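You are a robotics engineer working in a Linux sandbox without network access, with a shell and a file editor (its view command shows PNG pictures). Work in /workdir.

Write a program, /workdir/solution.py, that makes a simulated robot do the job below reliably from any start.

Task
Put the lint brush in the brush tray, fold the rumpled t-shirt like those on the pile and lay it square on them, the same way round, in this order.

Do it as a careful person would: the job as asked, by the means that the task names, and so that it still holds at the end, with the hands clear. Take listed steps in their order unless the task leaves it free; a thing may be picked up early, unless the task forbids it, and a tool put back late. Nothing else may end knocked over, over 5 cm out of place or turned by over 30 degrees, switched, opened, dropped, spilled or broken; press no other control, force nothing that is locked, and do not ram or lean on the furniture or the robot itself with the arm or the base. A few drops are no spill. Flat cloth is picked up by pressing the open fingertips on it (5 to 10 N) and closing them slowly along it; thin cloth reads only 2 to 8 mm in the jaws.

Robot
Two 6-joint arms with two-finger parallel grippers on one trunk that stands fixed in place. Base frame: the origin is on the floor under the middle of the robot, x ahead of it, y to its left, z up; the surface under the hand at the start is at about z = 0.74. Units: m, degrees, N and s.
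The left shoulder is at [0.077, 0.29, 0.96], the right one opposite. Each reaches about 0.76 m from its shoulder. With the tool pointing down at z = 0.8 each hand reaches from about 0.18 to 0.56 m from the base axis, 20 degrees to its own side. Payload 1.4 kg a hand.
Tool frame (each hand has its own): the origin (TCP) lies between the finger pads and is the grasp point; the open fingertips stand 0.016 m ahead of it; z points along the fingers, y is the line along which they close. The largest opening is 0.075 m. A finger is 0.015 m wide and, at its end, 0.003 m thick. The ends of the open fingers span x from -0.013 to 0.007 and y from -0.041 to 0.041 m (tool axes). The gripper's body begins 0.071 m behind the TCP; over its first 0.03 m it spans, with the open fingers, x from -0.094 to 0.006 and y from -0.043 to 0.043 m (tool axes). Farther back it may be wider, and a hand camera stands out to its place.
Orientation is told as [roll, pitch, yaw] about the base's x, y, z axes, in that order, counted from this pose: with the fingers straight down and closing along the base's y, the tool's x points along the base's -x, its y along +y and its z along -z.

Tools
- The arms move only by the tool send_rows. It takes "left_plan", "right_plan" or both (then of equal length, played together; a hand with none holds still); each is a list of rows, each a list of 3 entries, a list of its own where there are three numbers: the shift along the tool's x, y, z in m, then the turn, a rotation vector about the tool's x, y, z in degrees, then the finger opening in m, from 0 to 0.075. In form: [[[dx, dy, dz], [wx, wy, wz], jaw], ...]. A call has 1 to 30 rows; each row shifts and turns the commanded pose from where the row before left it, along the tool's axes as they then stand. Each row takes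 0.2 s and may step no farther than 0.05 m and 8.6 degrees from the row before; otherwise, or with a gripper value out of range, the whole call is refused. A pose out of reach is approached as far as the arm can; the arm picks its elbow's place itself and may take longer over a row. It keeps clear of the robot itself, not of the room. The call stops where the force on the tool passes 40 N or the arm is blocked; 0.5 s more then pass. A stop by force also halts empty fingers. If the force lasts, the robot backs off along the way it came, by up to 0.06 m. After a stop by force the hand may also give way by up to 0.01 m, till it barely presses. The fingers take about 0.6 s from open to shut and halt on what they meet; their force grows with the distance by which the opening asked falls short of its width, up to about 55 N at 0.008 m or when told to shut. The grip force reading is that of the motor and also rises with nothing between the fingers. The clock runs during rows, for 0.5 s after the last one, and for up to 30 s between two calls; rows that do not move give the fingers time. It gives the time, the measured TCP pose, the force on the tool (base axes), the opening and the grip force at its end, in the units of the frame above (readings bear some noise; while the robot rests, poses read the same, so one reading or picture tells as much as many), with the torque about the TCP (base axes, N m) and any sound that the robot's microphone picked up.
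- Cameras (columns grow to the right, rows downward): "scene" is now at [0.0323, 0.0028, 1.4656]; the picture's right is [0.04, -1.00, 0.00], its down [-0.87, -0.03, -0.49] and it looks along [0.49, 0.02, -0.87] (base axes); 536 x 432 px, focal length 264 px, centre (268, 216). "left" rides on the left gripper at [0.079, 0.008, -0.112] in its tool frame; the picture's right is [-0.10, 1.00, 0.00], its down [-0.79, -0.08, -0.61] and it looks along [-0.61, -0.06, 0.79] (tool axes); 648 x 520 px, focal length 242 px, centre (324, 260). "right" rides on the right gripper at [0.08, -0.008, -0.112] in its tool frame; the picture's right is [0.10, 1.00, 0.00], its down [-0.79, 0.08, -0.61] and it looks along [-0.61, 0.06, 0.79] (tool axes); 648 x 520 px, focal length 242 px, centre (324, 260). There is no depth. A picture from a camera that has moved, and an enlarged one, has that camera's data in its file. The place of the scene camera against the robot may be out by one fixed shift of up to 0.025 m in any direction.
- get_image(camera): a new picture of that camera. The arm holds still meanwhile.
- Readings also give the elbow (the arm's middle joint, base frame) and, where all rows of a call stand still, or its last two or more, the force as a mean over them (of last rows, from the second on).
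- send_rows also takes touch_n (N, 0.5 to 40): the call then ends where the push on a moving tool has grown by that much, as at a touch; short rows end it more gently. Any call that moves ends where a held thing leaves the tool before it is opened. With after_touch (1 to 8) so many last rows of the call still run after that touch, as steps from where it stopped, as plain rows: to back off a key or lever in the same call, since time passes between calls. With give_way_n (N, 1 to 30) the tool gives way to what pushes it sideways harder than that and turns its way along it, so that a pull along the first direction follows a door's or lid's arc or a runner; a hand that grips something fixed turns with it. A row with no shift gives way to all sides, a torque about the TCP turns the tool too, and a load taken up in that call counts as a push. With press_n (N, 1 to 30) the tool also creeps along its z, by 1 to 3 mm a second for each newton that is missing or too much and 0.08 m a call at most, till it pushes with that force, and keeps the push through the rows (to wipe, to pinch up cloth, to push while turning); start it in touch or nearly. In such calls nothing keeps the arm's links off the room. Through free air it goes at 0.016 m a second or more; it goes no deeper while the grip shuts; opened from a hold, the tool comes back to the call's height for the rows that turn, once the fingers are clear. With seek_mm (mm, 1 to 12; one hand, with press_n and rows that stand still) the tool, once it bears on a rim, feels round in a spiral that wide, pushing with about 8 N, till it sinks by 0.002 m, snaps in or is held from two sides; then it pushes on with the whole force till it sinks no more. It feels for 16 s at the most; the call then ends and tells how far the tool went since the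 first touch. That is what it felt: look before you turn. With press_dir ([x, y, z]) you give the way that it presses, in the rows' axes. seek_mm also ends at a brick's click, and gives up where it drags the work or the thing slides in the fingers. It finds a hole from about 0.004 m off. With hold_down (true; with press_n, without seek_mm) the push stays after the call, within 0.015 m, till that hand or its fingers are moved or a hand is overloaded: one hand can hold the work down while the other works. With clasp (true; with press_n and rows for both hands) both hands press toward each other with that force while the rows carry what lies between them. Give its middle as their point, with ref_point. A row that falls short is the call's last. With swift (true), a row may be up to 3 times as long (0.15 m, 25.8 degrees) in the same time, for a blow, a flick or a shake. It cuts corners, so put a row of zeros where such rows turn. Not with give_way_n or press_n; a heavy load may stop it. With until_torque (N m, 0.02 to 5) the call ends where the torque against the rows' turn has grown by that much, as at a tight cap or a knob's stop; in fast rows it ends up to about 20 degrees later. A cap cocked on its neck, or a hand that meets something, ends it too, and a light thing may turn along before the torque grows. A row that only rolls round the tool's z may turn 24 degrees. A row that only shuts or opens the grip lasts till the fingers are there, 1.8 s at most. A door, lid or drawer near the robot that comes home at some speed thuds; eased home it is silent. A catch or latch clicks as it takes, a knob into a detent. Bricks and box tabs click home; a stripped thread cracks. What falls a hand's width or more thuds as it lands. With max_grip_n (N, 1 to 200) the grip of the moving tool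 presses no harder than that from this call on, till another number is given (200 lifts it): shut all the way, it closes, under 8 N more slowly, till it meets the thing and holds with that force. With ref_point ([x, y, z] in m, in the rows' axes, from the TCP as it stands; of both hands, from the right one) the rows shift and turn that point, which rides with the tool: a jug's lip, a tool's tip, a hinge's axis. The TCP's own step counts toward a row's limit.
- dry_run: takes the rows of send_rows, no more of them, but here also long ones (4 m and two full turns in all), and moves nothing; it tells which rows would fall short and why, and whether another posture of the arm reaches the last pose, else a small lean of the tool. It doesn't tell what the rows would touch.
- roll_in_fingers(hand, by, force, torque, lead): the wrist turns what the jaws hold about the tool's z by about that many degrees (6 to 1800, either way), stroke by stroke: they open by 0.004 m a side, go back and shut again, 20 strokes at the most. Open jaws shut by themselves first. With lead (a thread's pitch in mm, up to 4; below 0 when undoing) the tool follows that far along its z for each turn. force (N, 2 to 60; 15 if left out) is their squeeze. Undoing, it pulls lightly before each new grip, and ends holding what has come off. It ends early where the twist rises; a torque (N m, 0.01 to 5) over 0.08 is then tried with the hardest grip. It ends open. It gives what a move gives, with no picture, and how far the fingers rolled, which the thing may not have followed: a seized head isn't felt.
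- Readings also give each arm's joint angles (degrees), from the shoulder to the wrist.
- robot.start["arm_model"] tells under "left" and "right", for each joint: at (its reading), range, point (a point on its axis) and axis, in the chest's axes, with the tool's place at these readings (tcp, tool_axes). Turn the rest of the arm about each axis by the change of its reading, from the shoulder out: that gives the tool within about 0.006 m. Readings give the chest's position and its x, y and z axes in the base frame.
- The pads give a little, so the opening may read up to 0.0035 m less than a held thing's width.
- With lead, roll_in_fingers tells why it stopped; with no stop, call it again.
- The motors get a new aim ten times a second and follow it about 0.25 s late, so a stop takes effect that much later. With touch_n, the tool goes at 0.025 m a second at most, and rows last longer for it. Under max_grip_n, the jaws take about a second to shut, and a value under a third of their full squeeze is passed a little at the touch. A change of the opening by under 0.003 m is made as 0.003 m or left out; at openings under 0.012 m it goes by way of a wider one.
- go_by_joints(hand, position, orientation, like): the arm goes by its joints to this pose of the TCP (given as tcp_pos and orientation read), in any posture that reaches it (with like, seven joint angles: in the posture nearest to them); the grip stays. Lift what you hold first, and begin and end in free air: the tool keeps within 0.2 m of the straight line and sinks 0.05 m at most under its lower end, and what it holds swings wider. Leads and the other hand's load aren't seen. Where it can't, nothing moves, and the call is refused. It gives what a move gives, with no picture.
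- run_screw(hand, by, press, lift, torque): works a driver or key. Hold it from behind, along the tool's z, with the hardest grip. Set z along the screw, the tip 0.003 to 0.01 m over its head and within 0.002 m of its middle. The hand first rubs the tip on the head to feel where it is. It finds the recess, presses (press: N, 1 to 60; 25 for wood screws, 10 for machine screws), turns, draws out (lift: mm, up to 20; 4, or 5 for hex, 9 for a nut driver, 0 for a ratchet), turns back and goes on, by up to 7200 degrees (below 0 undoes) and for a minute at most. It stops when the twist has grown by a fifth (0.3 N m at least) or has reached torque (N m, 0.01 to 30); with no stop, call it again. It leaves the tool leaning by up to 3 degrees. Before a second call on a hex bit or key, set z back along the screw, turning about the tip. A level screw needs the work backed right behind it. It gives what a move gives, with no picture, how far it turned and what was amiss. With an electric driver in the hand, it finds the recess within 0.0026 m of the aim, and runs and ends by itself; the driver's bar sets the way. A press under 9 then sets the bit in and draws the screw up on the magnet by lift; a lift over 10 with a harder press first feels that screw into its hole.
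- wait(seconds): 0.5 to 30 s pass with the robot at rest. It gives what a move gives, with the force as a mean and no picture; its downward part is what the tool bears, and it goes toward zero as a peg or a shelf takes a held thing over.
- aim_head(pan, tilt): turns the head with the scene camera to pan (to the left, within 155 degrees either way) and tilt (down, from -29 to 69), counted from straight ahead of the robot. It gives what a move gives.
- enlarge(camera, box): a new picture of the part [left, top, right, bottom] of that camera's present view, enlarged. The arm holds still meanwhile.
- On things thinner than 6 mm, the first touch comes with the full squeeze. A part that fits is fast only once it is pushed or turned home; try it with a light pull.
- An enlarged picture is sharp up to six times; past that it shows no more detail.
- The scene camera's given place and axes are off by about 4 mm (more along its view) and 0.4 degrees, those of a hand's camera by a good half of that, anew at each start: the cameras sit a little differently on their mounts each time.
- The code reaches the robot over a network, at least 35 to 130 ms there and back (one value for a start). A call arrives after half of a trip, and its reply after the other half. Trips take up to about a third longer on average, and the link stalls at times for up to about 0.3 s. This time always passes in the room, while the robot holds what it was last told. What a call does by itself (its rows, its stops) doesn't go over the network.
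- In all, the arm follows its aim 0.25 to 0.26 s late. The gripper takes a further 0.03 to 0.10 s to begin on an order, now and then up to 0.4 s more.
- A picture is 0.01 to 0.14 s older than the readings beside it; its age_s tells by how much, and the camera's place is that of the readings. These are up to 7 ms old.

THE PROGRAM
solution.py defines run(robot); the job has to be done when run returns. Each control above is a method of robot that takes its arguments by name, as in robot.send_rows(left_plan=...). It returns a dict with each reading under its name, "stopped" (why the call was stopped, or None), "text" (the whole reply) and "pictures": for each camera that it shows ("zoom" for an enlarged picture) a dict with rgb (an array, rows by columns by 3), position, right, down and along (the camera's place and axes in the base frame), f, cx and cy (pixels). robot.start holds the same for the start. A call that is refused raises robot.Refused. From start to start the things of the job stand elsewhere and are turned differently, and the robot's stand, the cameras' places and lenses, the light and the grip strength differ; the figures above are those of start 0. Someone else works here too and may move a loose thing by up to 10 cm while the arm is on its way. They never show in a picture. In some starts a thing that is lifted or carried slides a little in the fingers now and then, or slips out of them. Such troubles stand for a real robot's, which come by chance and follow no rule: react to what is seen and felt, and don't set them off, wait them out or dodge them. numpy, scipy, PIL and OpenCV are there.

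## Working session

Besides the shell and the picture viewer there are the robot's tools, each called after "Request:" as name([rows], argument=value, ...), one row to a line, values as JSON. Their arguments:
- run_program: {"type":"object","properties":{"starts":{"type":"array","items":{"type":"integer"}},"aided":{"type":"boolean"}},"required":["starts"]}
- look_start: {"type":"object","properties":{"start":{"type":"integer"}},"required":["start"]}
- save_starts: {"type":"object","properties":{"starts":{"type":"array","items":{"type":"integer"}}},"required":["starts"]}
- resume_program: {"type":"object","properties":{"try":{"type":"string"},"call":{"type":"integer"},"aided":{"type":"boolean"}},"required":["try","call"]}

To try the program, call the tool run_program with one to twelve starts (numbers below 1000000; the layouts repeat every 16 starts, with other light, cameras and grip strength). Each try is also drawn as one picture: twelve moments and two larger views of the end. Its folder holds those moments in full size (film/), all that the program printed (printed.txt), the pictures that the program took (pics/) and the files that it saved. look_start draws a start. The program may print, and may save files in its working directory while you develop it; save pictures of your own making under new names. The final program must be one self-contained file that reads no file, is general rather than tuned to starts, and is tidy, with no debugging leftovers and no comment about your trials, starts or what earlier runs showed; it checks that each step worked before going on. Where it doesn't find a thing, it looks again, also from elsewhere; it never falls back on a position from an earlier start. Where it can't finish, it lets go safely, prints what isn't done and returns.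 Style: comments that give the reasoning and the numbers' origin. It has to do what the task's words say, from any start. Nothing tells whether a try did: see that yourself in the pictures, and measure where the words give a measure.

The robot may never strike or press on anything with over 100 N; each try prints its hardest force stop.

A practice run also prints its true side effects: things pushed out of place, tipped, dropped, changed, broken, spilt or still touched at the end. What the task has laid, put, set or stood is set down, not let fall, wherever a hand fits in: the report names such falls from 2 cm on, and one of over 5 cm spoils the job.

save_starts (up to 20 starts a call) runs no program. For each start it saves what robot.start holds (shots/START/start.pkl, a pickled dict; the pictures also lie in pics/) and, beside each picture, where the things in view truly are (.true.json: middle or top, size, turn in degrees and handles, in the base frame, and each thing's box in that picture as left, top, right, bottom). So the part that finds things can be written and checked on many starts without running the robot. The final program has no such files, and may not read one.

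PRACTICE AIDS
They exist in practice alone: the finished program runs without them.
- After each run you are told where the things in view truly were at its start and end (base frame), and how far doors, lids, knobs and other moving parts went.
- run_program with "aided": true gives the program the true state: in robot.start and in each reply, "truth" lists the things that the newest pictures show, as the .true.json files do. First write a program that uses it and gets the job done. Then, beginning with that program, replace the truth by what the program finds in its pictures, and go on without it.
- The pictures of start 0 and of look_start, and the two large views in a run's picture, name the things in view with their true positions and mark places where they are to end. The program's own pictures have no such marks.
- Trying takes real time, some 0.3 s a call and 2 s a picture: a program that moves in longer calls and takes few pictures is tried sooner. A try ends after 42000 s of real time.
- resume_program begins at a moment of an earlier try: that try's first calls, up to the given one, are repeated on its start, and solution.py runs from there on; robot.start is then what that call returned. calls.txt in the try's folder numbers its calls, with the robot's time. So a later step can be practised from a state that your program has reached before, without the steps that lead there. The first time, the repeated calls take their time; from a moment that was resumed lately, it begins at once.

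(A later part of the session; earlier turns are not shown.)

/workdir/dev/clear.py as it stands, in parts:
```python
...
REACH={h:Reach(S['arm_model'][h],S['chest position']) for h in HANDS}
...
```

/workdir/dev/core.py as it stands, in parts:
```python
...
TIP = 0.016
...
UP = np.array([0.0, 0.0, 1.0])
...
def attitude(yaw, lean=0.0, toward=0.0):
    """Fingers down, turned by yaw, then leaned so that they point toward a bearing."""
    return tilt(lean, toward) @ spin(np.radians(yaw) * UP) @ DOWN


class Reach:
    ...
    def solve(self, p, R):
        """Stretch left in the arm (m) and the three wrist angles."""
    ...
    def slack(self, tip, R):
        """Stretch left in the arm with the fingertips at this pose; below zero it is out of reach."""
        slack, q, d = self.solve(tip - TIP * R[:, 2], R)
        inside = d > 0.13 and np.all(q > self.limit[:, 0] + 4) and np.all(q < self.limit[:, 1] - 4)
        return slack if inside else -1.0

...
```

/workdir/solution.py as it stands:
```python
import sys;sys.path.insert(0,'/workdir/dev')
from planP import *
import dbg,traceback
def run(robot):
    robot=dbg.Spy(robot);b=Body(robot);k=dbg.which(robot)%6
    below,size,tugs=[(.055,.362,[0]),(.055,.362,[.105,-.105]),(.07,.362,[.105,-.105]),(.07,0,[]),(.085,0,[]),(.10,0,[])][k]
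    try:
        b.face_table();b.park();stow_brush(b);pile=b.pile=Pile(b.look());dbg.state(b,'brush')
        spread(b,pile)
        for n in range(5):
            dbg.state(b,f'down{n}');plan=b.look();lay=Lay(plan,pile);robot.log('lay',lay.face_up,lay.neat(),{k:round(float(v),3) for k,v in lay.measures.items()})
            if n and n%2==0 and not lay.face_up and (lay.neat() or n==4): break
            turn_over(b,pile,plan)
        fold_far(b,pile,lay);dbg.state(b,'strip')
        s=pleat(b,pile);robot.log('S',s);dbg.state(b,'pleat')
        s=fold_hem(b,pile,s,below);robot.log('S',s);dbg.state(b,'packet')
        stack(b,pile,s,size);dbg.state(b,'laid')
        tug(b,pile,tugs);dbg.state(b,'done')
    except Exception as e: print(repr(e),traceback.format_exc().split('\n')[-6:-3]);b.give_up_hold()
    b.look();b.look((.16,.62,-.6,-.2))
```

View /workdir/runs/048_start4/film.png

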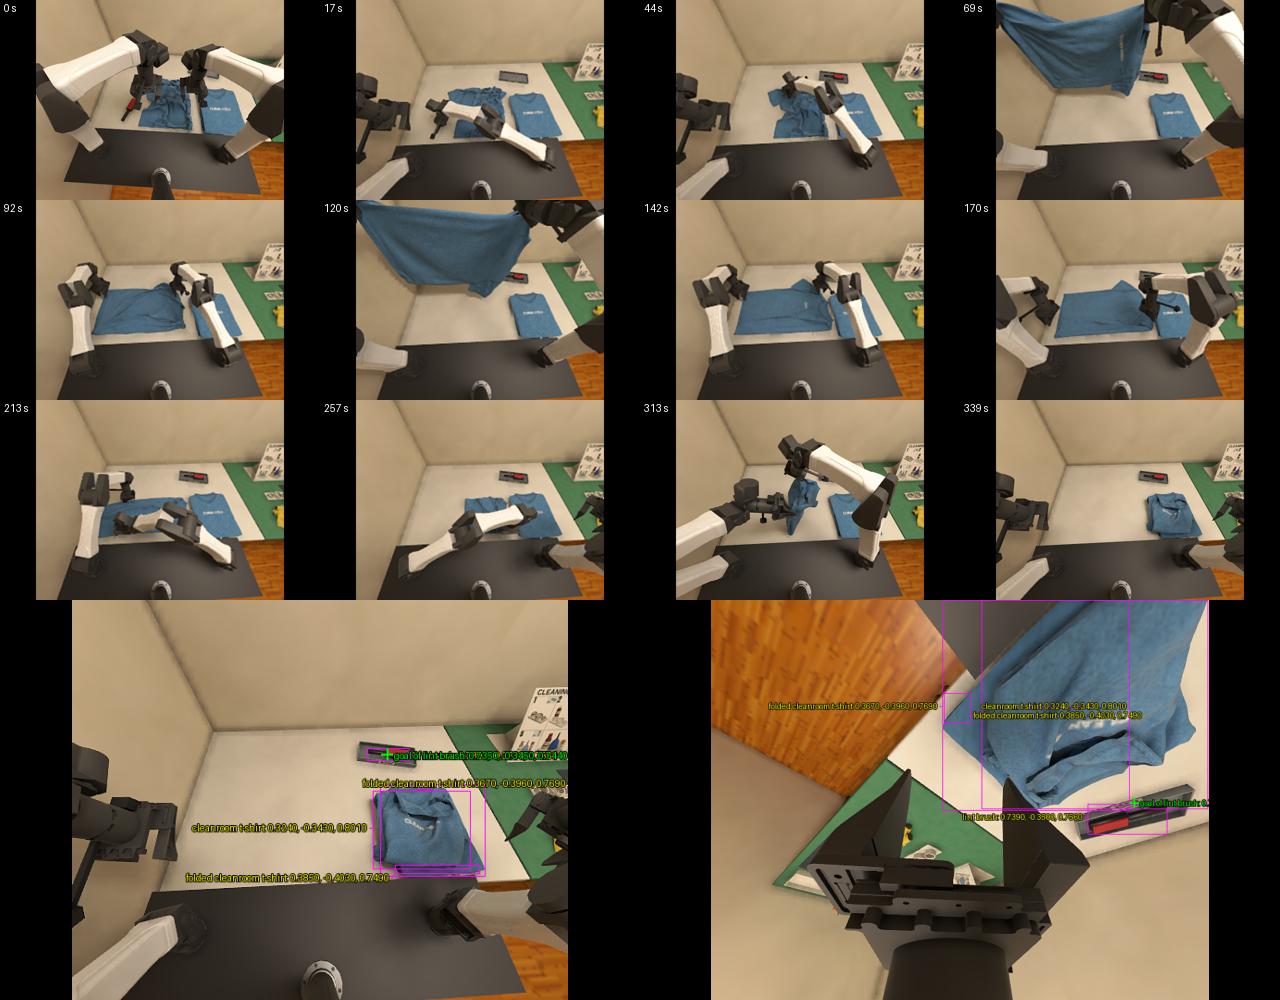

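```bash
cd /workdir; grep -n "shirt \[" runs/048_start4/log.txt | tail -22 | cut -c1-420; cat runs/048_start4/printed.txt | tail -20; cat shots/0/pics/*scene*.true.json | head -120 | tr -d ' \n'
```

```text
55:      shirt [[0.212, 0.164, 0.742], [0.201, -0.19, 0.764], [0.577, -0.237, 0.743], [0.594, 0.231, 0.747]] neck [0.597, -0.049, 0.77] open 0.44 top 0.792 {}
77:      shirt [[0.212, 0.164, 0.742], [0.201, -0.19, 0.764], [0.575, -0.244, 0.742], [0.672, 0.018, 0.744]] neck [0.621, -0.105, 0.761] open 0.4 top 0.873 {}
111:      shirt [[0.539, 0.42, 1.323], [0.515, 0.404, 0.889], [0.49, -0.109, 0.833], [0.589, -0.084, 1.168]] neck [0.549, -0.194, 1.161] open 0.13 top 1.345 {}
126:      shirt [[0.305, 0.427, 0.76], [0.59, 0.419, 0.742], [0.642, -0.088, 0.741], [0.442, -0.075, 0.748]] neck [0.37, -0.188, 0.742] open 0.68 top 0.783 {}
183:      shirt [[0.523, 0.422, 0.947], [0.535, 0.397, 1.32], [0.558, -0.141, 1.168], [0.485, -0.08, 0.804]] neck [0.526, -0.241, 1.138] open 0.14 top 1.348 {}
198:      shirt [[0.587, 0.43, 0.742], [0.29, 0.399, 0.748], [0.423, -0.138, 0.746], [0.722, -0.085, 0.742]] neck [0.388, -0.238, 0.742] open 0.73 top 0.775 {}
257:      shirt [[0.544, 0.404, 1.275], [0.515, 0.415, 0.948], [0.494, -0.094, 0.804], [0.571, -0.154, 1.161]] neck [0.534, -0.25, 1.141] open 0.13 top 1.333 {}
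272:      shirt [[0.331, 0.407, 0.747], [0.56, 0.434, 0.742], [0.706, -0.071, 0.741], [0.42, -0.137, 0.752]] neck [0.389, -0.238, 0.743] open 0.72 top 0.774 {}
309:      shirt [[0.33, 0.408, 0.747], [0.422, 0.417, 0.786], [0.497, -0.128, 0.767], [0.427, -0.131, 0.752]] neck [0.398, -0.233, 0.742] open 0.54 top 0.8 {}
323:      shirt [[0.327, 0.409, 0.747], [0.372, 0.416, 0.753], [0.453, -0.132, 0.755], [0.428, -0.133, 0.745]] neck [0.398, -0.233, 0.742] open 0.51 top 0.778 {}
361:      shirt [[0.349, 0.194, 0.747], [0.398, 0.204, 0.749], [0.446, -0.122, 0.754], [0.421, -0.123, 0.745]] neck [0.39, -0.223, 0.742] open 0.35 top 0.789 {}
396:      shirt [[0.327, -0.001, 0.883], [0.465, -0.011, 0.848], [0.446, -0.122, 0.754], [0.421, -0.123, 0.745]] neck [0.39, -0.223, 0.742] open 0.27 top 0.922 {}
408:      shirt [[0.338, -0.143, 0.777], [0.482, -0.091, 0.749], [0.446, -0.122, 0.749], [0.422, -0.124, 0.745]] neck [0.39, -0.224, 0.742] open 0.26 top 0.82 {}
420:      shirt [[0.345, -0.164, 0.771], [0.482, -0.093, 0.751], [0.445, -0.123, 0.749], [0.421, -0.123, 0.745]] neck [0.39, -0.224, 0.742] open 0.26 top 0.817 {}
425:      shirt [[0.345, -0.164, 0.771], [0.482, -0.093, 0.751], [0.445, -0.123, 0.749], [0.421, -0.123, 0.745]] neck [0.39, -0.224, 0.742] open 0.26 top 0.817 {}
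521:      shirt [[0.321, -0.01, 1.015], [0.446, -0.005, 0.994], [0.409, -0.013, 0.985], [0.39, -0.025, 0.971]] neck [0.345, -0.1, 1.009] open 0.12 top 1.089 {}
526:      shirt [[0.458, 0.074, 1.027], [0.468, 0.068, 0.757], [0.445, -0.085, 0.917], [0.429, -0.031, 0.926]] neck [0.324, -0.018, 1.003] open 0.11 top 1.108 {}
531:      shirt [[0.244, -0.263, 1.004], [0.245, -0.243, 0.754], [0.224, -0.473, 0.916], [0.255, -0.303, 0.897]] neck [0.149, -0.385, 1.01] open 0.11 top 1.109 {}
536:      shirt [[0.465, -0.275, 0.781], [0.25, -0.249, 0.742], [0.302, -0.511, 0.78], [0.312, -0.356, 0.78]] neck [0.36, -0.393, 0.824] open 0.2 top 0.859 {}
548:      shirt [[0.465, -0.274, 0.781], [0.25, -0.249, 0.742], [0.302, -0.512, 0.78], [0.312, -0.356, 0.78]] neck [0.368, -0.389, 0.826] open 0.21 top 0.849 {}
555:      shirt [[0.465, -0.274, 0.781], [0.25, -0.249, 0.742], [0.302, -0.512, 0.78], [0.312, -0.356, 0.78]] neck [0.368, -0.389, 0.826] open 0.21 top 0.849 {}
558:      shirt [[0.465, -0.274, 0.781], [0.25, -0.249, 0.742], [0.302, -0.512, 0.78], [0.312, -0.356, 0.78]] neck [0.368, -0.389, 0.826] open 0.21 top 0.849 {}
{"time_s":0.0,"things":[{"name":"lintbrush","centre":[0.439,0.333,0.752],"size":[0.185,0.048,0.025],"yaw":-24.0,"tilt":0,"foot_top_z":[0.74,0.765],"box":[142,184,179,236]},{"name":"brushtray","top":[0.726,-0.392,0.744],"size":[0.25,0.1],"yaw":-59.0},{"name":"cleanroomt-shirt","centre":[0.451,-0.041,0.754],"corners":[[0.212,0.164,0.742],[0.196,-0.188,0.774],[0.568,-0.246,0.744],[0.594,0.231,0.747]],"top_z":0.792,"own_corners":[[0.212,0.164,0.742],[0.201,-0.19,0.764],[0.577,-0.237,0.743],[0.594,0.231,0.747]],"lies_open":0.44,"neck":[0.597,-0.049,0.77],"box":[206,162,351,294]},{"name":"foldedcleanroomt-shirt","centre":[0.367,-0.396,0.769],"size":[0.286,0.372,0.02],"yaw":-89.0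,"tilt":0,"foot_top_z":[0.76,0.779],"box":[356,184,484,301]},{"name":"foldedcleanroomt-shirt","centre":[0.385,-0.403,0.749],"size":[0.286,0.372,0.02],"yaw":-91.0,"tilt":0,"foot_top_z":[0.736,0.762],"box":[360,222,477,301]}]}
```

```bash
cd /workdir/dev; cat > /tmp/scan.py <<'E'
import sys;sys.path.insert(0,'/workdir/dev')
from clear import *
def best(h,p,want,n=3,sl=.02):
    out=[];r=REACH[h]
    for lean in range(0,171,10):
        for tw in range(-180,180,15) if lean else [0]:
            for yaw in range(-180,180,10):
                R=attitude(yaw,lean,tw)
                if r.slack(np.array(p),R)>sl: out.append((round(R[:,0]@want,2),yaw,lean,tw,np.round(r.solve(np.array(p)-TIP*R[:,2],R)[1]).tolist()))
    return sorted(out,reverse=True)[:n]
for p in [(.42,-.18,1.25),(.42,-.18,1.36),(.38,-.24,1.43),(.31,-.53,1.43),(.2,-.53,1.43),(.37,-.53,1.33),(.2,-.53,1.12)]:
    print(p,best('right',p,UP))
print(REACH['right'].limit,REACH['right'].shoulder,REACH['right'].upper,REACH['right'].fore,REACH['right'].neck,REACH['right'].tool,REACH['right'].base)
E
python3 /tmp/scan.py
```

```text
(0.42, -0.18, 1.25) [(np.float64(0.98), -100, 80, 75, [75.0, 169.0, 106.0]), (np.float64(0.95), -90, 80, 75, [76.0, 169.0, 96.0]), (np.float64(0.93), 140, 70, -30, [71.0, 24.0, -113.0])]
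(0.42, -0.18, 1.36) [(np.float64(0.95), -120, 100, 75, [-69.0, 168.0, -110.0]), (np.float64(0.89), -130, 100, 75, [-68.0, 168.0, -100.0]), (np.float64(0.81), 170, 120, -30, [-81.0, 37.0, 110.0])]
(0.38, -0.24, 1.43) [(np.float64(0.98), 140, 100, -45, [-76.0, 10.0, 100.0]), (np.float64(0.98), 130, 100, -45, [-76.0, 10.0, 109.0]), (np.float64(0.95), 150, 100, -45, [-75.0, 10.0, 90.0])]
(0.31, -0.53, 1.43) [(np.float64(0.98), -160, 100, 15, [-79.0, 170.0, -106.0]), (np.float64(0.98), -170, 100, 15, [-79.0, 170.0, -96.0]), (np.float64(0.95), -180, 100, 15, [-79.0, 170.0, -86.0])]
(0.2, -0.53, 1.43) [(np.float64(0.98), 80, 100, -105, [-62.0, 11.0, 108.0]), (np.float64(0.95), 150, 100, -15, [-44.0, 168.0, -112.0]), (np.float64(0.95), 90, 100, -105, [-61.0, 11.0, 99.0])]
(0.37, -0.53, 1.33) [(np.float64(0.93), 70, 80, -90, [81.0, 13.0, -108.0]), (np.float64(0.89), -140, 80, 15, [73.0, 166.0, 109.0]), (np.float64(0.88), 110, 110, -90, [-83.0, 24.0, 106.0])]
(0.2, -0.53, 1.12) [(np.float64(0.98), 170, 80, -15, [58.0, 170.0, 98.0]), (np.float64(0.98), 160, 80, -15, [58.0, 170.0, 108.0]), (np.float64(0.98), 80, 80, -105, [71.0, 10.0, -93.0])]
[[ -88.   88.]
 [   2.  178.]
 [-118.  118.]] [0.020001 0.96    ] 0.2639848669905152 0.25224612980182665 0.07393245456578443 [ 4.39443290e-02 -4.34385734e-05  1.66299700e-01] [ 0.0601 -0.2999]
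```

```bash
cd /workdir/dev; ls -la --time-style=full-iso plan*.py old | cut -c24-; grep -n 'def \|"""' planQ.py planD.py; ls ../runs | awk -F_ '{print $1}' | uniq -c | tr '\n' ' '; for r in 026 028 030 031 032 033 034 035 036 037 038; do d=$(ls -d ../runs/${r}_* | head -1); echo "$d: $(grep -v '^import\|^def\|^ *try\|^ *except' $d/solution.py | tr -s ' ' | tr '\n' ';' | cut -c1-420)"; done
```

```text
t  4822 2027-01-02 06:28:35.106659664 +0000 planD.py
t 11573 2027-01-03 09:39:52.487542697 +0000 planP.py
t  9452 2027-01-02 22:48:19.279937154 +0000 planQ.py
t  2757 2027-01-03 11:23:26.139133587 +0000 planU.py



t  4096 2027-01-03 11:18:41.143121567 +0000 .
t  4096 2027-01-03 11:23:26.138763477 +0000 ..
t  2631 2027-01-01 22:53:24.465200645 +0000 brush.py
t  2515 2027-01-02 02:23:56.705368035 +0000 brush3.py
t 10776 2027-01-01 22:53:24.465070675 +0000 cloth.py
t  4371 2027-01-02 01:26:54.044259071 +0000 cloth2.py
t 10854 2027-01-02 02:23:56.701524985 +0000 cloth3.py
t 12345 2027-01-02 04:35:25.811019047 +0000 cloth_A.py
t 13972 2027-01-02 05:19:14.270852339 +0000 cloth_B.py
t 14247 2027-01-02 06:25:00.159372436 +0000 cloth_P.py
t  9526 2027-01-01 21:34:18.641603358 +0000 cloth_old.py
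t  8102 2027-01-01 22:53:24.465322575 +0000 core.py
t  8662 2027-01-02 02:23:56.711518434 +0000 core3.py
t  6992 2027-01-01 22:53:24.461406516 +0000 motion.py
t  7774 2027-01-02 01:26:54.046803841 +0000 motion2.py
t 10151 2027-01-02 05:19:14.274426969 +0000 motion_B.py
t  5164 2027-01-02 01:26:54.049315391 +0000 shape2.py
t   688 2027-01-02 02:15:36.637849938 +0000 sol018.py
planQ.py:4:def fold_far(body, pile, grip_out=0.165, short=0.03, extra=0.0, end_lean=38, rise=0.7):
planQ.py:23:    def place(h, part, z, more=0.0):
planQ.py:24:        """part: 1 at the grip, 0 over the fold, -1 at the mirrored grip."""
planQ.py:40:def corners_of(plan, mask, end):
planQ.py:41:    """A strip's near and far corners at one end (-1: right, 1: left), and its direction."""
planQ.py:46:def fold_collar(body, pile, yaw=50, turn_y=-0.21, fold_y=-0.222, size=0.36):
planQ.py:66:    def go(stops, step, **how):
planQ.py:96:def hem_of(plan, middle, axis, across):
planQ.py:97:    """The middle of the strip's left end."""
planQ.py:105:def stack(body, pile, below=0.04):
planQ.py:127:    def go(stops, step, **how):
planD.py:4:def hang(body, pile, right_yaw=15, line_yaws=(-20, 50)):
planD.py:21:def lay_strip(body, line, lag=0.018, near=0.255, width=0.286, out=0.6, top=1.32, low=0.0, bulge=0.03):
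planD.py:36:def fold_onto_pile(body, pile, length=0.365):
planD.py:49:def carry_folded(body, pile, spots, length):
planD.py:58:    def go(stops, step, **how):
      1 002       1 003       1 004       8 005       3 006       6 007       6 008       6 009       6 010       1 011       1 012       6 013       1 014       6 015       6 016       1 017       6 018       3 019       6 020       1 021       3 022       1 023       1 024       1 025       1 026       1 027       1 028       1 029       1 030       6 031       6 032       1 033       1 034       1 035       1 036       1 037       1 038       1 039       1 040       1 041       1 042       1 043       1 044       1 045       1 046       6 047       6 048 ../runs/026_start0: from cloth import *; b=Body(robot);rng=np.random.default_rng(1);out=[];t0=time.time(); def rand(h,box):; while True:; p=rng.uniform(*np.array(box).T);R=tilt(rng.choice([0,rng.uniform(0,45)]),(-90 if h=='left' else 90)+rng.uniform(-90,90))@attitude(rng.uniform(-100,100)); if b.reach[h].slack(p,R)>.02 and room(p,R)>.02: return p,R; while time.time()-t0<600 and len(out)<1500:; y=rng.uniform(-.4,.2);z=rng.choice([.78,rng
../runs/028_start4: from cloth import *; robot=dbg.Spy(robot);b=Body(robot);dbg.restore(b,'/workdir/runs/020_start4/state_strip.pkl');pile=b.pile; s=pleat(b,pile);dbg.state(b,'pleat');print(s); fold_hem(b,pile,s);dbg.state(b,'packet'); stack(b,pile,below=.052);dbg.state(b,'done'); b.look();b.look((.16,.62,-.6,-.2));
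../runs/030_start4: from cloth import *; robot=dbg.Spy(robot);b=Body(robot);dbg.restore(b,'/workdir/runs/020_start4/state_strip.pkl');pile=b.pile; b.must=lambda ways,**how:b.go(ways,**how); spots={'left':np.array([.24,-.165]),'right':np.array([.475,-.195])}; b.go({'left':[(np.array([.3,.1,.9]),attitude(-40),0),(at(spots['left'],.82),tilt(42,-90)@attitude(-80),0)]}); b.go({'right':[(np.array([.42,-.3,.92]),attitude(5),0),(at(spots['right
../runs/031_start0: from cloth import *; n=dbg.which(robot)%6;robot=dbg.Spy(robot);b=Body(robot);b.face_table();b.park(); stow_brush(b);dbg.state(b,'brush'); pile=Pile(b.look());b.pile=pile; spread(b,pile);dbg.state(b,'down'); turn_over(b,pile);dbg.state(b,'up'); turn_over(b,pile);dbg.state(b,'flat'); fold_far(b,pile);dbg.state(b,'strip'); s=pleat(b,pile);print(s);dbg.state(b,'pleat'); fold_hem(b,pile,s,pull=[.06,.09][n%2]);dbg.state(b,
../runs/032_start0: from planD import *; n=dbg.which(robot)%6;robot=dbg.Spy(robot);b=Body(robot);b.face_table();b.park(); stow_brush(b);dbg.state(b,'brush'); pile=Pile(b.look());b.pile=pile; spread(b,pile);dbg.state(b,'down'); turn_over(b,pile);dbg.state(b,'up'); line=hang(b,pile); lay_strip(b,line,**[dict(),dict(bulge=.07),dict(out=.66),dict(low=-.015,bulge=.07),dict(out=.66,bulge=.07),dict(low=.01,bulge=0)][n]);dbg.state(b,'strip'); f
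../runs/033_start0: from planQ import *; robot=dbg.Spy(robot);b=Body(robot);dbg.restore(b,'/workdir/runs/031_start0/state_flat.pkl');pile=b.pile; fold_far(b,pile);dbg.state(b,'strip'); fold_collar(b,pile);dbg.state(b,'packet'); stack(b,pile);dbg.state(b,'done'); b.look();b.look((.16,.62,-.6,-.2));
../runs/034_start0: from planQ import *; robot=dbg.Spy(robot);b=Body(robot);dbg.restore(b,'/workdir/runs/031_start0/state_flat.pkl');pile=b.pile; fold_far(b,pile);dbg.state(b,'strip'); fold_collar(b,pile);dbg.state(b,'packet'); stack(b,pile);dbg.state(b,'done'); b.look();b.look((.16,.62,-.6,-.2));
../runs/035_start0: from planQ import *; robot=dbg.Spy(robot);b=Body(robot);dbg.restore(b,'/workdir/runs/031_start0/state_flat.pkl');pile=b.pile; fold_far(b,pile);dbg.state(b,'strip'); fold_collar(b,pile);dbg.state(b,'packet'); stack(b,pile);dbg.state(b,'done'); b.look();b.look((.16,.62,-.6,-.2));
../runs/036_start0: from planP import *; robot=dbg.Spy(robot);b=Body(robot);dbg.restore(b,'/workdir/runs/031_start0/state_flat.pkl');pile=b.pile; fold_far(b,pile);dbg.state(b,'strip'); s=pleat(b,pile);print(s);dbg.state(b,'pleat'); fold_hem(b,pile,s);dbg.state(b,'packet'); stack(b,pile,s);dbg.state(b,'done'); b.look();b.look((.16,.62,-.6,-.2));
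../runs/037_start0: from planP import *; robot=dbg.Spy(robot);b=Body(robot);dbg.restore(b,'/workdir/runs/036_start0/state_pleat.pkl');pile=b.pile; s=(np.array([ 0.37712429, -0.2266186 ]), np.array([-0.02198169, 0.99975837]),.663); fold_hem(b,pile,s);dbg.state(b,'packet'); stack(b,pile,s);dbg.state(b,'done'); b.look();b.look((.16,.62,-.6,-.2));
../runs/038_start0: from planP import *; robot=dbg.Spy(robot);b=Body(robot);dbg.restore(b,'/workdir/runs/036_start0/state_pleat.pkl');pile=b.pile; s=(np.array([ 0.37712429, -0.2266186 ]), np.array([-0.02198169, 0.99975837]),.663); fold_hem(b,pile,s);dbg.state(b,'packet'); stack(b,pile,s);dbg.state(b,'done'); b.look();b.look((.16,.62,-.6,-.2));
```

```bash
cd /workdir/dev; sed -n 46,149p planQ.py; sed -n 21,36p planD.py; python3 - <<'E'
from PIL import Image
ims=[]
for r in ['033','034','035']:
    im=Image.open(f'/workdir/runs/{r}_start0/film.png');print(im.size)
    ims.append(im.crop((0,0,1280,600)).resize((1280,600)))
W=Image.new('RGB',(1280,1200))
for i,im in enumerate(ims[1:]): W.paste(im,(0,600*i))
W.save('/workdir/view/a.png')
E
```

```text
def fold_collar(body, pile, yaw=50, turn_y=-0.21, fold_y=-0.222, size=0.36):
    plan = body.look()
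    mask = shirt_mask(plan, pile.mask)
    edge, axis, across, (near, far) = corners_of(plan, mask, -1)
    middle = (near + far) / 2
    hem = ends_of_line(plan, mask, middle, axis)[1]
    length, tips = (hem - middle) @ axis, middle @ axis - (edge @ axis).min()
    turned = bearing(across)
    body.robot.log('strip', round(turned, 1), near, far, 'length', round(length, 3), 'tips', round(tips, 3))
    level = max((near[1] + far[1]) / 2 + 0.008, pile.edge[:, 1].max() + 0.038)
    sides = ends_of_line(plan, mask, middle + (level - middle[1]) * axis, across)
    grips = {"left": Grip(sides[0], heading(turned + 25), turned - 65, 0.013, 0.05, dip=3),
             "right": Grip(sides[1], heading(turned + 155), turned + 65, 0.013, 0.05, dip=6)}
    length, tips = length - (level - middle[1]), tips + level - middle[1]
    spots = take(body, plan, pile, {"left": grips["left"]})
    body.must({"left": (None, tilt(48, -115) @ attitude(-yaw), None)})
    spots.update(take(body, plan, pile, {"right": grips["right"]}))
    span = (spots["right"] - spots["left"]) @ across + 0.002
    base = (spots["left"] + spots["right"]) / 2

    def go(stops, step, **how):
        ways = {h: [] for h in HANDS}
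        for y, z, left, right in stops:
            xy = base + (y - base[1]) * axis
            ways["left"].append((at(xy - span / 2 * across, z), tilt(left[1], -100) @ attitude(left[0]), None))
            ways["right"].append((at(xy + span / 2 * across, z), tilt(right[1], 90) @ attitude(right[0]), None))
        body.must(ways, step=step, **how)

    upper = size - tips - 0.012
    hem_y = fold_y + length + tips - size - 0.012
    high, poses = 1.17, ((-30, 65), (35, 25))
    go([(turn_y, 0.86, (-45, 55), (55, 20)), (turn_y, high, *poses)], 0.035)
    for attempt in range(3):
        now = body.look()
        seen = hem_of(now, middle, axis, across)
        body.robot.log('top', round(high, 3), 'hem', round(hem_y, 3), seen)
        if seen[1] - hem_y < 0.008 or attempt == 2:
            break
        high = min(high + seen[1] - hem_y, 1.27)
        go([(turn_y, high, *poses)], 0.02)
    fold_y += seen[1] - hem_y
    base = base + across * 0.5 * np.clip((seen - middle) @ across, -0.02, 0.02)
    end = fold_y + upper
    go([(fold_y, TABLE + upper + 0.06, (0, 65), (10, 25)), (fold_y, TABLE + upper, (20, 60), (-10, 25)), (fold_y + 0.45 * upper, TABLE + 0.025 + 0.62 * upper, (50, 50), (-58, 25))], 0.03)
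    body.look()
    go([(end - 0.05, TABLE + 0.1, (55, 30), (-62, 20)), (end, TABLE + 0.05, (55, 20), (-62, 15)), (end + 0.004, TABLE + 0.022, (55, 20), (-62, 15))], [0.03, 0.025, 0.015])
    body.release({"left": 0.016 * heading(turned + 155), "right": 0.016 * heading(turned + 25)})
    body.park()


def hem_of(plan, middle, axis, across):
    """The middle of the strip's left end."""
    points = plan.xy[opened(plan.blue, 0.004)]
    up, side = (points - middle) @ axis, (points - middle) @ across
    end = np.median([up[np.abs(side - s) < 0.004].max() for s in np.linspace(-0.09, 0.09, 7) if np.any(np.abs(side - s) < 0.004)])
    last = side[(up > end - 0.05) & (up < end - 0.015)]
    return middle + end * axis + np.mean(np.percentile(last, [1, 99])) * across


def stack(body, pile, below=0.04):
    plan = body.look()
    plan = Plan(plan.pic, TABLE + 0.012, plan.area)
    mask = shirt_mask(plan, pile.mask)
    edge, axis, across, (near, far) = corners_of(plan, mask, 1)
    sides = ends_of_line(plan, mask, (near + far) / 2 - below * axis, across)
    turned = bearing(across)
    body.robot.log('packet', round(turned, 1), near, far, 'size', np.ptp(edge @ axis).round(3), np.ptp(edge @ across).round(3), sides)
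    grips = {"left": Grip(sides[0], across, turned - 90, 0.014, 0.056, dip=12), "right": Grip(sides[1], -across, turned + 90, 0.014, 0.056, dip=10)}
    spots = take(body, plan, pile, {"right": grips["right"]}, force=8)
    spots.update(take(body, plan, pile, {"left": grips["left"]}, force=8))
    body.robot.log('spots', spots, body.touch)
    middle = ((near + far) / 2 @ across) * across + ((edge @ axis).max() + (edge @ axis).min()) / 2 * axis
    ahead = heading(wrap(pile.yaw, 180))
    left = np.array([-ahead[1], ahead[0]])
    goals = {h: pile.middle + body.offset() + ((g.xy - middle) @ axis) * ahead - ((g.xy - middle) @ across) * left for h, g in grips.items()}
    hang = np.mean([g.xy @ axis for g in grips.values()]) - (edge @ axis).min()
    span = np.linalg.norm(spots["right"] - spots["left"]) - 0.004
    mid, first = (spots["left"] + spots["right"]) / 2, bearing(spots["right"] - spots["left"])
    end, last = (goals["left"] + goals["right"]) / 2, bearing(goals["right"] - goals["left"])
    body.robot.log('carry', spots, goals, round(hang, 3))

    def go(stops, step, **how):
        ways = {h: [] for h in HANDS}
        for xy, z, turn, pitch, inward in stops:
            ways["left"].append((at(xy - span / 2 * heading(turn), z), tilt(pitch[0], turn + 90) @ tilt(inward[0], turn) @ attitude(turn - 70), None))
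            ways["right"].append((at(xy + span / 2 * heading(turn), z), tilt(pitch[1], turn + 90) @ tilt(inward[1], turn + 180) @ attitude(turn + 90), None))
        body.must(ways, step=step, **how)

    high = PILE_TOP + hang + 0.04
    start = end - (hang - 0.016) * ahead
    go([(mid - 0.03 * axis, 0.85, first, (0, 38), (15, 10)), (mid - 0.1 * axis, 0.94, first, (0, 35), (20, 10))], 0.03)
    body.look()
    go([(mid - 0.15 * axis, 1.06, first, (0, 40), (20, 10)), (mid - 0.18 * axis + [0.01, 0], high, first - 10, (0, 40), (20, 15))], 0.03)
    body.robot.get_image(camera="scene")
    go([(np.array([0.34, -0.28]), high, -50, (0, 40), (40, 15)), (end * [0, 1] + [0.28, 0], high, last, (0, 25), (75, -10)), (start, high, last, (0, 0), (80, -20))], 0.03, rest=2)
    body.robot.get_image(camera="scene")
    body.robot.get_image(camera="right")
    go([(start, high - 0.035, last, (0, 0), (80, -20)), (start + 0.05 * ahead, high - 0.075, last, (20, 25), (75, -5)), (end - 0.06 * ahead, PILE_TOP + 0.11, last, (40, 40), (45, 20)),
        (end - 0.01 * ahead, PILE_TOP + 0.06, last, (30, 35), (38, 25)), (end, PILE_TOP + 0.025, last, (20, 20), (42, 30))], 0.025)
    body.robot.get_image(camera="scene")
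    body.robot.get_image(camera="right")
    body.release({"left": 0.025 * left, "right": -0.025 * left}, opening=0.03)
    body.go({"left": (np.array([0.3, 0.0, 0.98]), attitude(-90), None), "right": (np.array([0.3, -0.52, 0.96]), attitude(-20), None)})
    body.park()
def lay_strip(body, line, lag=0.018, near=0.255, width=0.286, out=0.6, top=1.32, low=0.0, bulge=0.03):
    line.move([(0.52, top - 0.05, 0.03), (0.52, top, 0)], rest=1)
    line.tighten(lag)
    body.robot.get_image(camera="scene")
    turn = TABLE + width + low
    line.move([(0.5, top + 0.01, 0), (out, top - 0.02, 0), (out - 0.06, 1.22, 0.003), (near + 0.06, turn + 0.045, 0.005), (near, turn, 0.008)], step=[0.02, 0.04, 0.04, 0.035, 0.02], rest=1)
    body.robot.get_image(camera="scene")
    line.yaws = {"left": -20, "right": 20}
    far = near + width - 0.008
    line.move([(near + 0.05, turn - 0.045, 0.008), (near + width / 2 + bulge / 2, TABLE + width / 2 + bulge / 2, lag), (far - 0.04, TABLE + 0.075, lag + 0.005), (far, 0.78, lag + 0.015), (far, 0.756, lag + 0.02)],
              step=[0.02, 0.025, 0.025, 0.02, 0.02])
    body.release({"left": 0.008 * Y, "right": -0.008 * Y})
    body.park()


def fold_onto_pile(body, pile, length=0.365):
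(1280, 1000)
(1280, 1000)
(1280, 1000)
```

View /workdir/view/a.png

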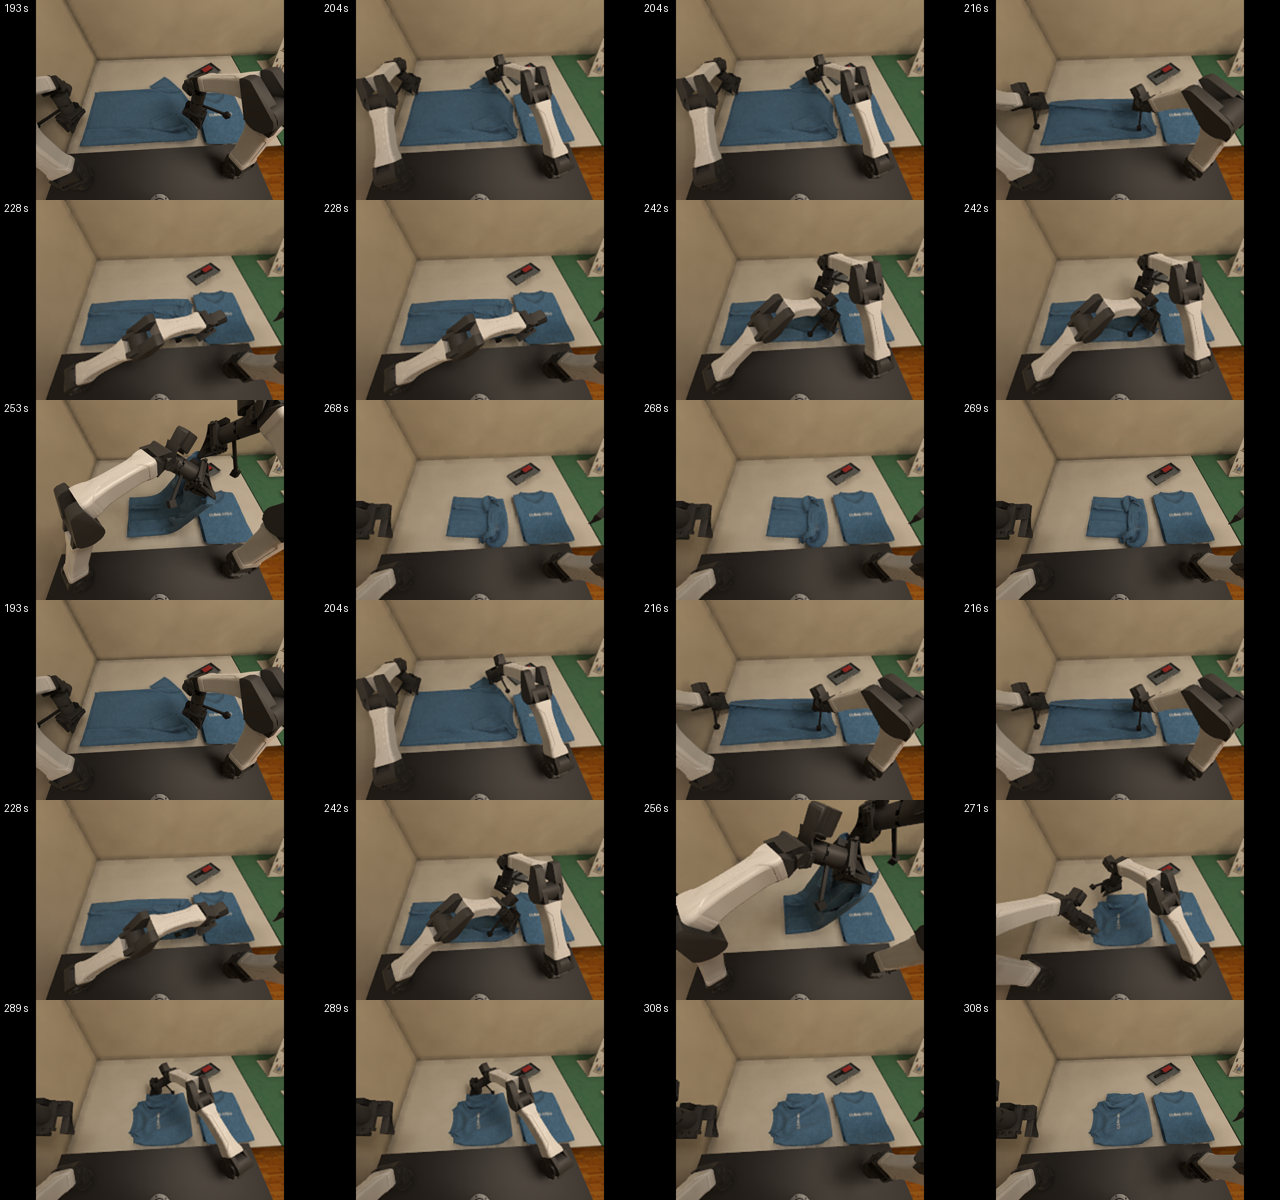

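```bash
cd /workdir; python3 - <<'E'
from PIL import Image,ImageDraw
import glob
rs=['040_start0','041_start0','042_start0','043_start0','044_start0','045_start0','046_start0']+[f'047_start{i}' for i in range(6)]+['048_start2','048_start5']
W=Image.new('RGB',(1500,900))
for i,r in enumerate(rs):
    im=Image.open(f'runs/{r}/film.png').crop((355,760,505,900)).resize((300,300),Image.LANCZOS);ImageDraw.Draw(im).text((2,2),r,fill='red')
    W.paste(im,(300*(i%5),300*(i//5)))
W.save('view/a.png')
E
```

```text
(no output)
```

View /workdir/view/a.png

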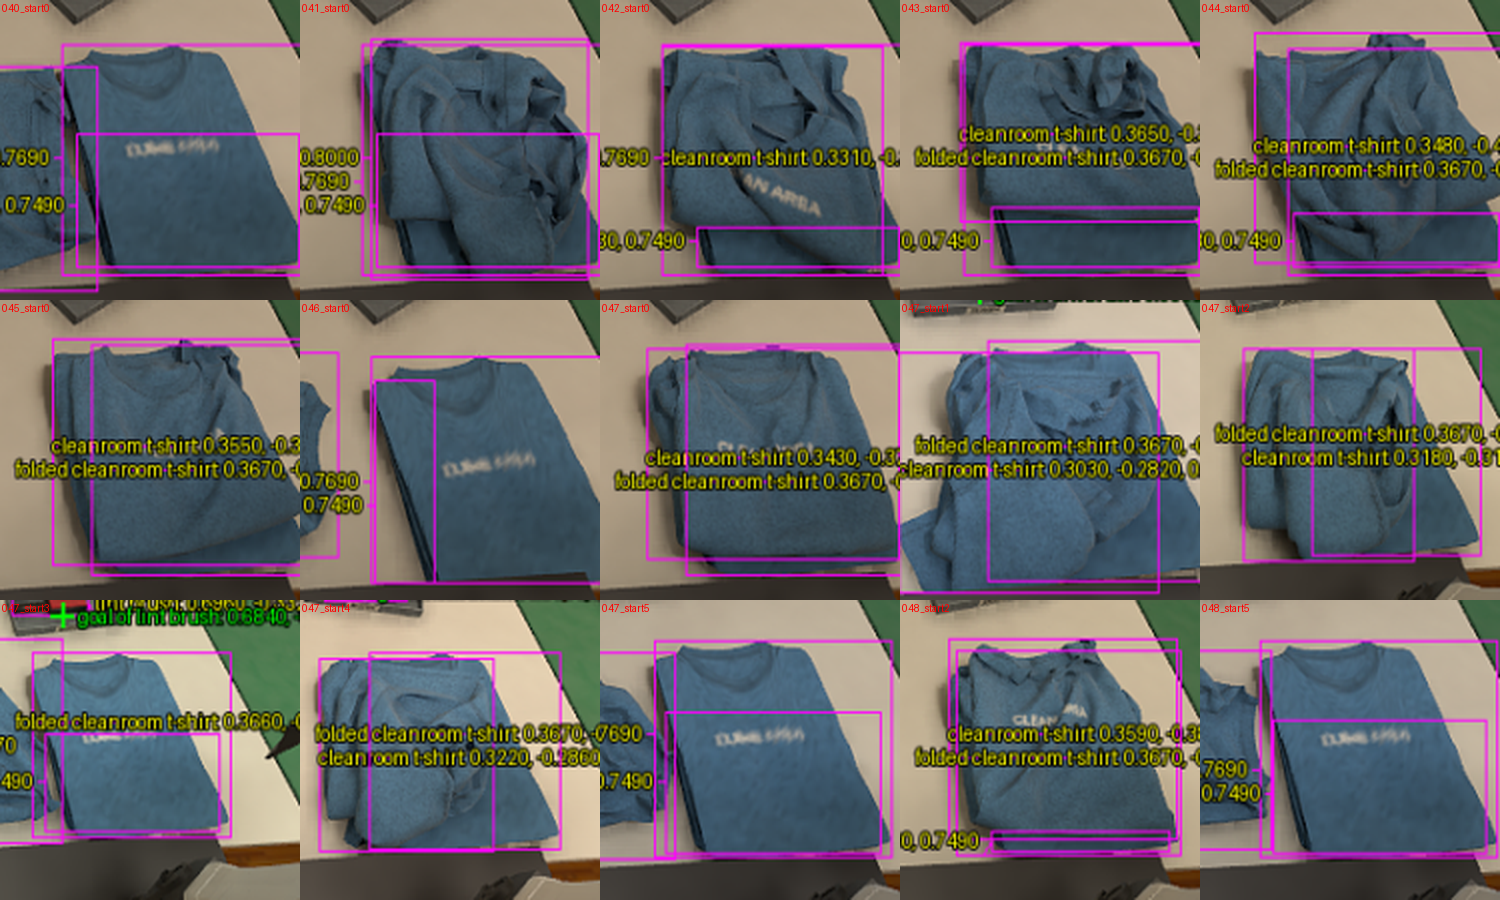

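```bash
cat /tmp/chain.py; which gcc g++ cc clang; python3 -c "import numba" ; nproc; grep -n "shirt \[" /workdir/runs/047_start0/log.txt | tail -12 | cut -c1-200; grep -v "^ \|^#" /workdir/runs/047_start0/log.txt | tail -22 | cut -c1-250
```

```text
import numpy as np
def sim(rows,L=.61,drag=1.5,mu=.8,N=20,dt=.002,lag=.12,lin=.1):
    rows=np.array(rows,float);T=.2*(len(rows)-1)+1.0;l=L/N
    p=np.c_[np.full(N+1,rows[0,0]),rows[0,1]-l*np.arange(N+1)];v=np.zeros_like(p);h=rows[0].copy();tr=[]
    for k in range(int(T/dt)):
        t=k*dt;cmd=np.array([np.interp(t,.2*np.arange(len(rows)),rows[:,i]) for i in(0,1)]);h+=(cmd-h)*dt/lag
        tg=np.gradient(p,axis=0);tg/=np.linalg.norm(tg,axis=1)[:,None];n=tg[:,::-1]*[1,-1];vn=(v*n).sum(1)
        v+=dt*(np.array([0,-9.81])-(drag*np.abs(vn)*vn)[:,None]*n-lin*v);q=p+dt*v;q[0]=h
        for it in range(3):
            d=q[1:]-q[:-1];ln=np.linalg.norm(d,axis=1);u=d/ln[:,None]
            A=np.diag(np.r_[1,np.full(N-1,2.)]+1e-4);o=-(u[1:]*u[:-1]).sum(1);A+=np.diag(o,1)+np.diag(o,-1)
            lam=np.linalg.solve(A,ln-l)[:,None]*u;q[1:]-=lam;q[1:-1]+=lam[1:]
        pen=np.maximum(.783-q[:,1],0);q[:,1]+=pen;dx=q[:,0]-p[:,0];q[:,0]-=np.sign(dx)*np.minimum(np.abs(dx),mu*pen)
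        v=(q-p)/dt;p=q
        if k%100==0: tr.append(p[-1].copy())
    return np.array(tr),p
if __name__=='__main__':
    H=1.42
    back=lambda x,z,n:[(x+(.19-x)*s,z+(1.13-z)*s) for s in np.arange(1,n+1)/n]
    plans={
    'one':[(.19,H),(.235,H),(.28,H),(.32,H-.01),(.34,H-.02),(.37,H-.055),(.39,H-.1)],
    'pump':[(.31,H),(.27,H),(.23,H),(.19,H),(.21,H),(.255,H),(.30,H),(.34,H-.02),(.37,H-.055),(.38,H-.1)],
    'pump2':[(.31,H),(.27,H),(.23,H),(.19,H),(.235,H),(.28,H),(.32,H-.01),(.35,H-.04),(.37,H-.085),(.38,H-.13)],
    'pump3':[(.19,H),(.23,H),(.27,H),(.31,H),(.28,H),(.235,H),(.19,H),(.21,H),(.255,H),(.30,H),(.335,H-.025),(.35,H-.07),(.35,H-.115)],
    }
    for name,r in plans.items():
        for drag,lin in((.5,.05),(2,.2),(6,.5),(2,2)):
            out=[]
            for dz in(-.02,0,.015):
                tr,p=sim([(x,z+dz) for x,z in r]+back(*r[-1],7)[:2],drag=drag,lin=lin);out.append(round(tr[-1,0],2))
            print(name,drag,lin,out)
2
436:      shirt [[0.319, 0.408, 0.746], [0.387, 0.423, 0.75], [0.416, -0.102, 0.76], [0.396, -0.139, 0.748]] neck [0.372, -0.236, 0.742] open 0.51 top 0.779 {}
474:      shirt [[0.325, 0.185, 0.746], [0.399, 0.198, 0.75], [0.411, -0.091, 0.76], [0.389, -0.128, 0.747]] neck [0.363, -0.223, 0.742] open 0.34 top 0.799 {}
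503:      shirt [[0.289, -0.066, 0.831], [0.468, -0.053, 0.828], [0.411, -0.091, 0.76], [0.389, -0.128, 0.748]] neck [0.363, -0.223, 0.742] open 0.26 top 0.917 {}
514:      shirt [[0.278, -0.133, 0.749], [0.475, -0.139, 0.759], [0.412, -0.093, 0.757], [0.389, -0.128, 0.746]] neck [0.363, -0.223, 0.742] open 0.26 top 0.81 {}
526:      shirt [[0.278, -0.133, 0.749], [0.476, -0.138, 0.751], [0.412, -0.093, 0.757], [0.39, -0.128, 0.747]] neck [0.363, -0.223, 0.742] open 0.26 top 0.801 {}
530:      shirt [[0.278, -0.133, 0.749], [0.476, -0.138, 0.751], [0.412, -0.093, 0.757], [0.39, -0.128, 0.747]] neck [0.363, -0.223, 0.742] open 0.26 top 0.801 {}
569:      shirt [[0.269, -0.019, 0.984], [0.475, -0.047, 1.005], [0.414, -0.046, 0.941], [0.39, -0.054, 0.954]] neck [0.364, -0.088, 1.046] open 0.1 top 1.072 {}
574:      shirt [[0.39, 0.113, 1.007], [0.391, -0.126, 1.024], [0.383, -0.058, 0.962], [0.389, -0.005, 0.907]] neck [0.416, -0.021, 1.073] open 0.08 top 1.1 {}
579:      shirt [[0.174, -0.269, 1.062], [0.193, -0.505, 1.074], [0.184, -0.436, 1.014], [0.184, -0.384, 0.958]] neck [0.234, -0.398, 1.098] open 0.09 top 1.13 {}
584:      shirt [[0.423, -0.279, 0.792], [0.441, -0.512, 0.795], [0.373, -0.445, 0.804], [0.323, -0.393, 0.784]] neck [0.507, -0.405, 0.813] open 0.26 top 0.854 {}
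596:      shirt [[0.416, -0.276, 0.799], [0.438, -0.509, 0.794], [0.371, -0.443, 0.804], [0.323, -0.393, 0.784]] neck [0.506, -0.401, 0.781] open 0.27 top 0.831 {}
599:      shirt [[0.416, -0.276, 0.799], [0.438, -0.509, 0.794], [0.371, -0.443, 0.804], [0.323, -0.393, 0.784]] neck [0.506, -0.401, 0.781] open 0.27 top 0.831 {}
lay False False {'area': 0.248, 'skew': 2.705, 'wide': 0.343, 'collar': 0.145, 'sleeve': 0.07, 'rough': 0.014, 'turned': 1.015, 'white': 0.0}
far [ 0.513 -0.25 ] 93.8 neck 0.145 corner [0.56  0.448] [ 0.658 -0.078]
sight left [0.55 0.44] [ 0.    -0.004] 0.014
sight right [ 0.654 -0.071] [-0.004 -0.005] 0.015
held {'left': np.float64(0.0392), 'right': np.float64(0.0175)}
== state strip after call 157
strip 92.7 [array([ 0.22972839, -0.23543683]), array([ 0.5182234 , -0.20560149])] [0.34316222 0.43275453] [0.284, 0.285, 0.281, 0.278, 0.277, 0.275, 0.269, 0.26, 0.249, 0.235]
sight left [0.479 0.255] [-0.001 -0.004] 0.011
sight right [0.228 0.244] [ 0.003 -0.002] 0.009
S (array([ 0.37397589, -0.22051916]), array([-0.04711572,  0.99888944]), np.float64(0.6540000000000012))
== state pleat after call 170
hem [0.226 0.206] [0.464 0.218]
sight left [0.459 0.206] [ 0.002 -0.008] 0.007
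sight right [0.233 0.194] [0.007 0.001] 0.013
spots {'left': array([0.46055678, 0.19790693]), 'right': array([0.23952633, 0.19511548])} {'left': array([0.46197574, 0.20083209, 0.73852675]), 'right': array([0.24865058, 0.20435879, 0.7483105 ])}
== state packet after call 189
packet 2.7 size 0.351 0.306 (array([ 0.2190256 , -0.18277784]), array([ 0.51070132, -0.16902005])) [ 0.37397589 -0.22051916]
sight left [ 0.256 -0.181] [-0.005 -0.011] 0.013
sight right [ 0.488 -0.171] [-0.015 -0.017] 0.017
spots {'left': array([ 0.25398568, -0.19231434]), 'right': array([ 0.47914806, -0.18309328])} {'left': array([ 0.26189675, -0.19828408,  0.74535179]), 'right': array([ 0.48964925, -0.188392  ,  0.74219029])}
carry 0.23596564594119704 0.29 0.061 [ 0.20431755 -0.39838385] [ 0.478198   -0.39838385]
== state done after call 216which: no gcc in (/usr/local/sbin:/usr/local/bin:/usr/sbin:/usr/bin:/sbin:/bin)
which: no g++ in (/usr/local/sbin:/usr/local/bin:/usr/sbin:/usr/bin:/sbin:/bin)
which: no cc in (/usr/local/sbin:/usr/local/bin:/usr/sbin:/usr/bin:/sbin:/bin)
which: no clang in (/usr/local/sbin:/usr/local/bin:/usr/sbin:/usr/bin:/sbin:/bin)
Traceback (most recent call last):
  File "<string>", line 1, in <module>
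    import numba
ModuleNotFoundError: No module named 'numba'
```

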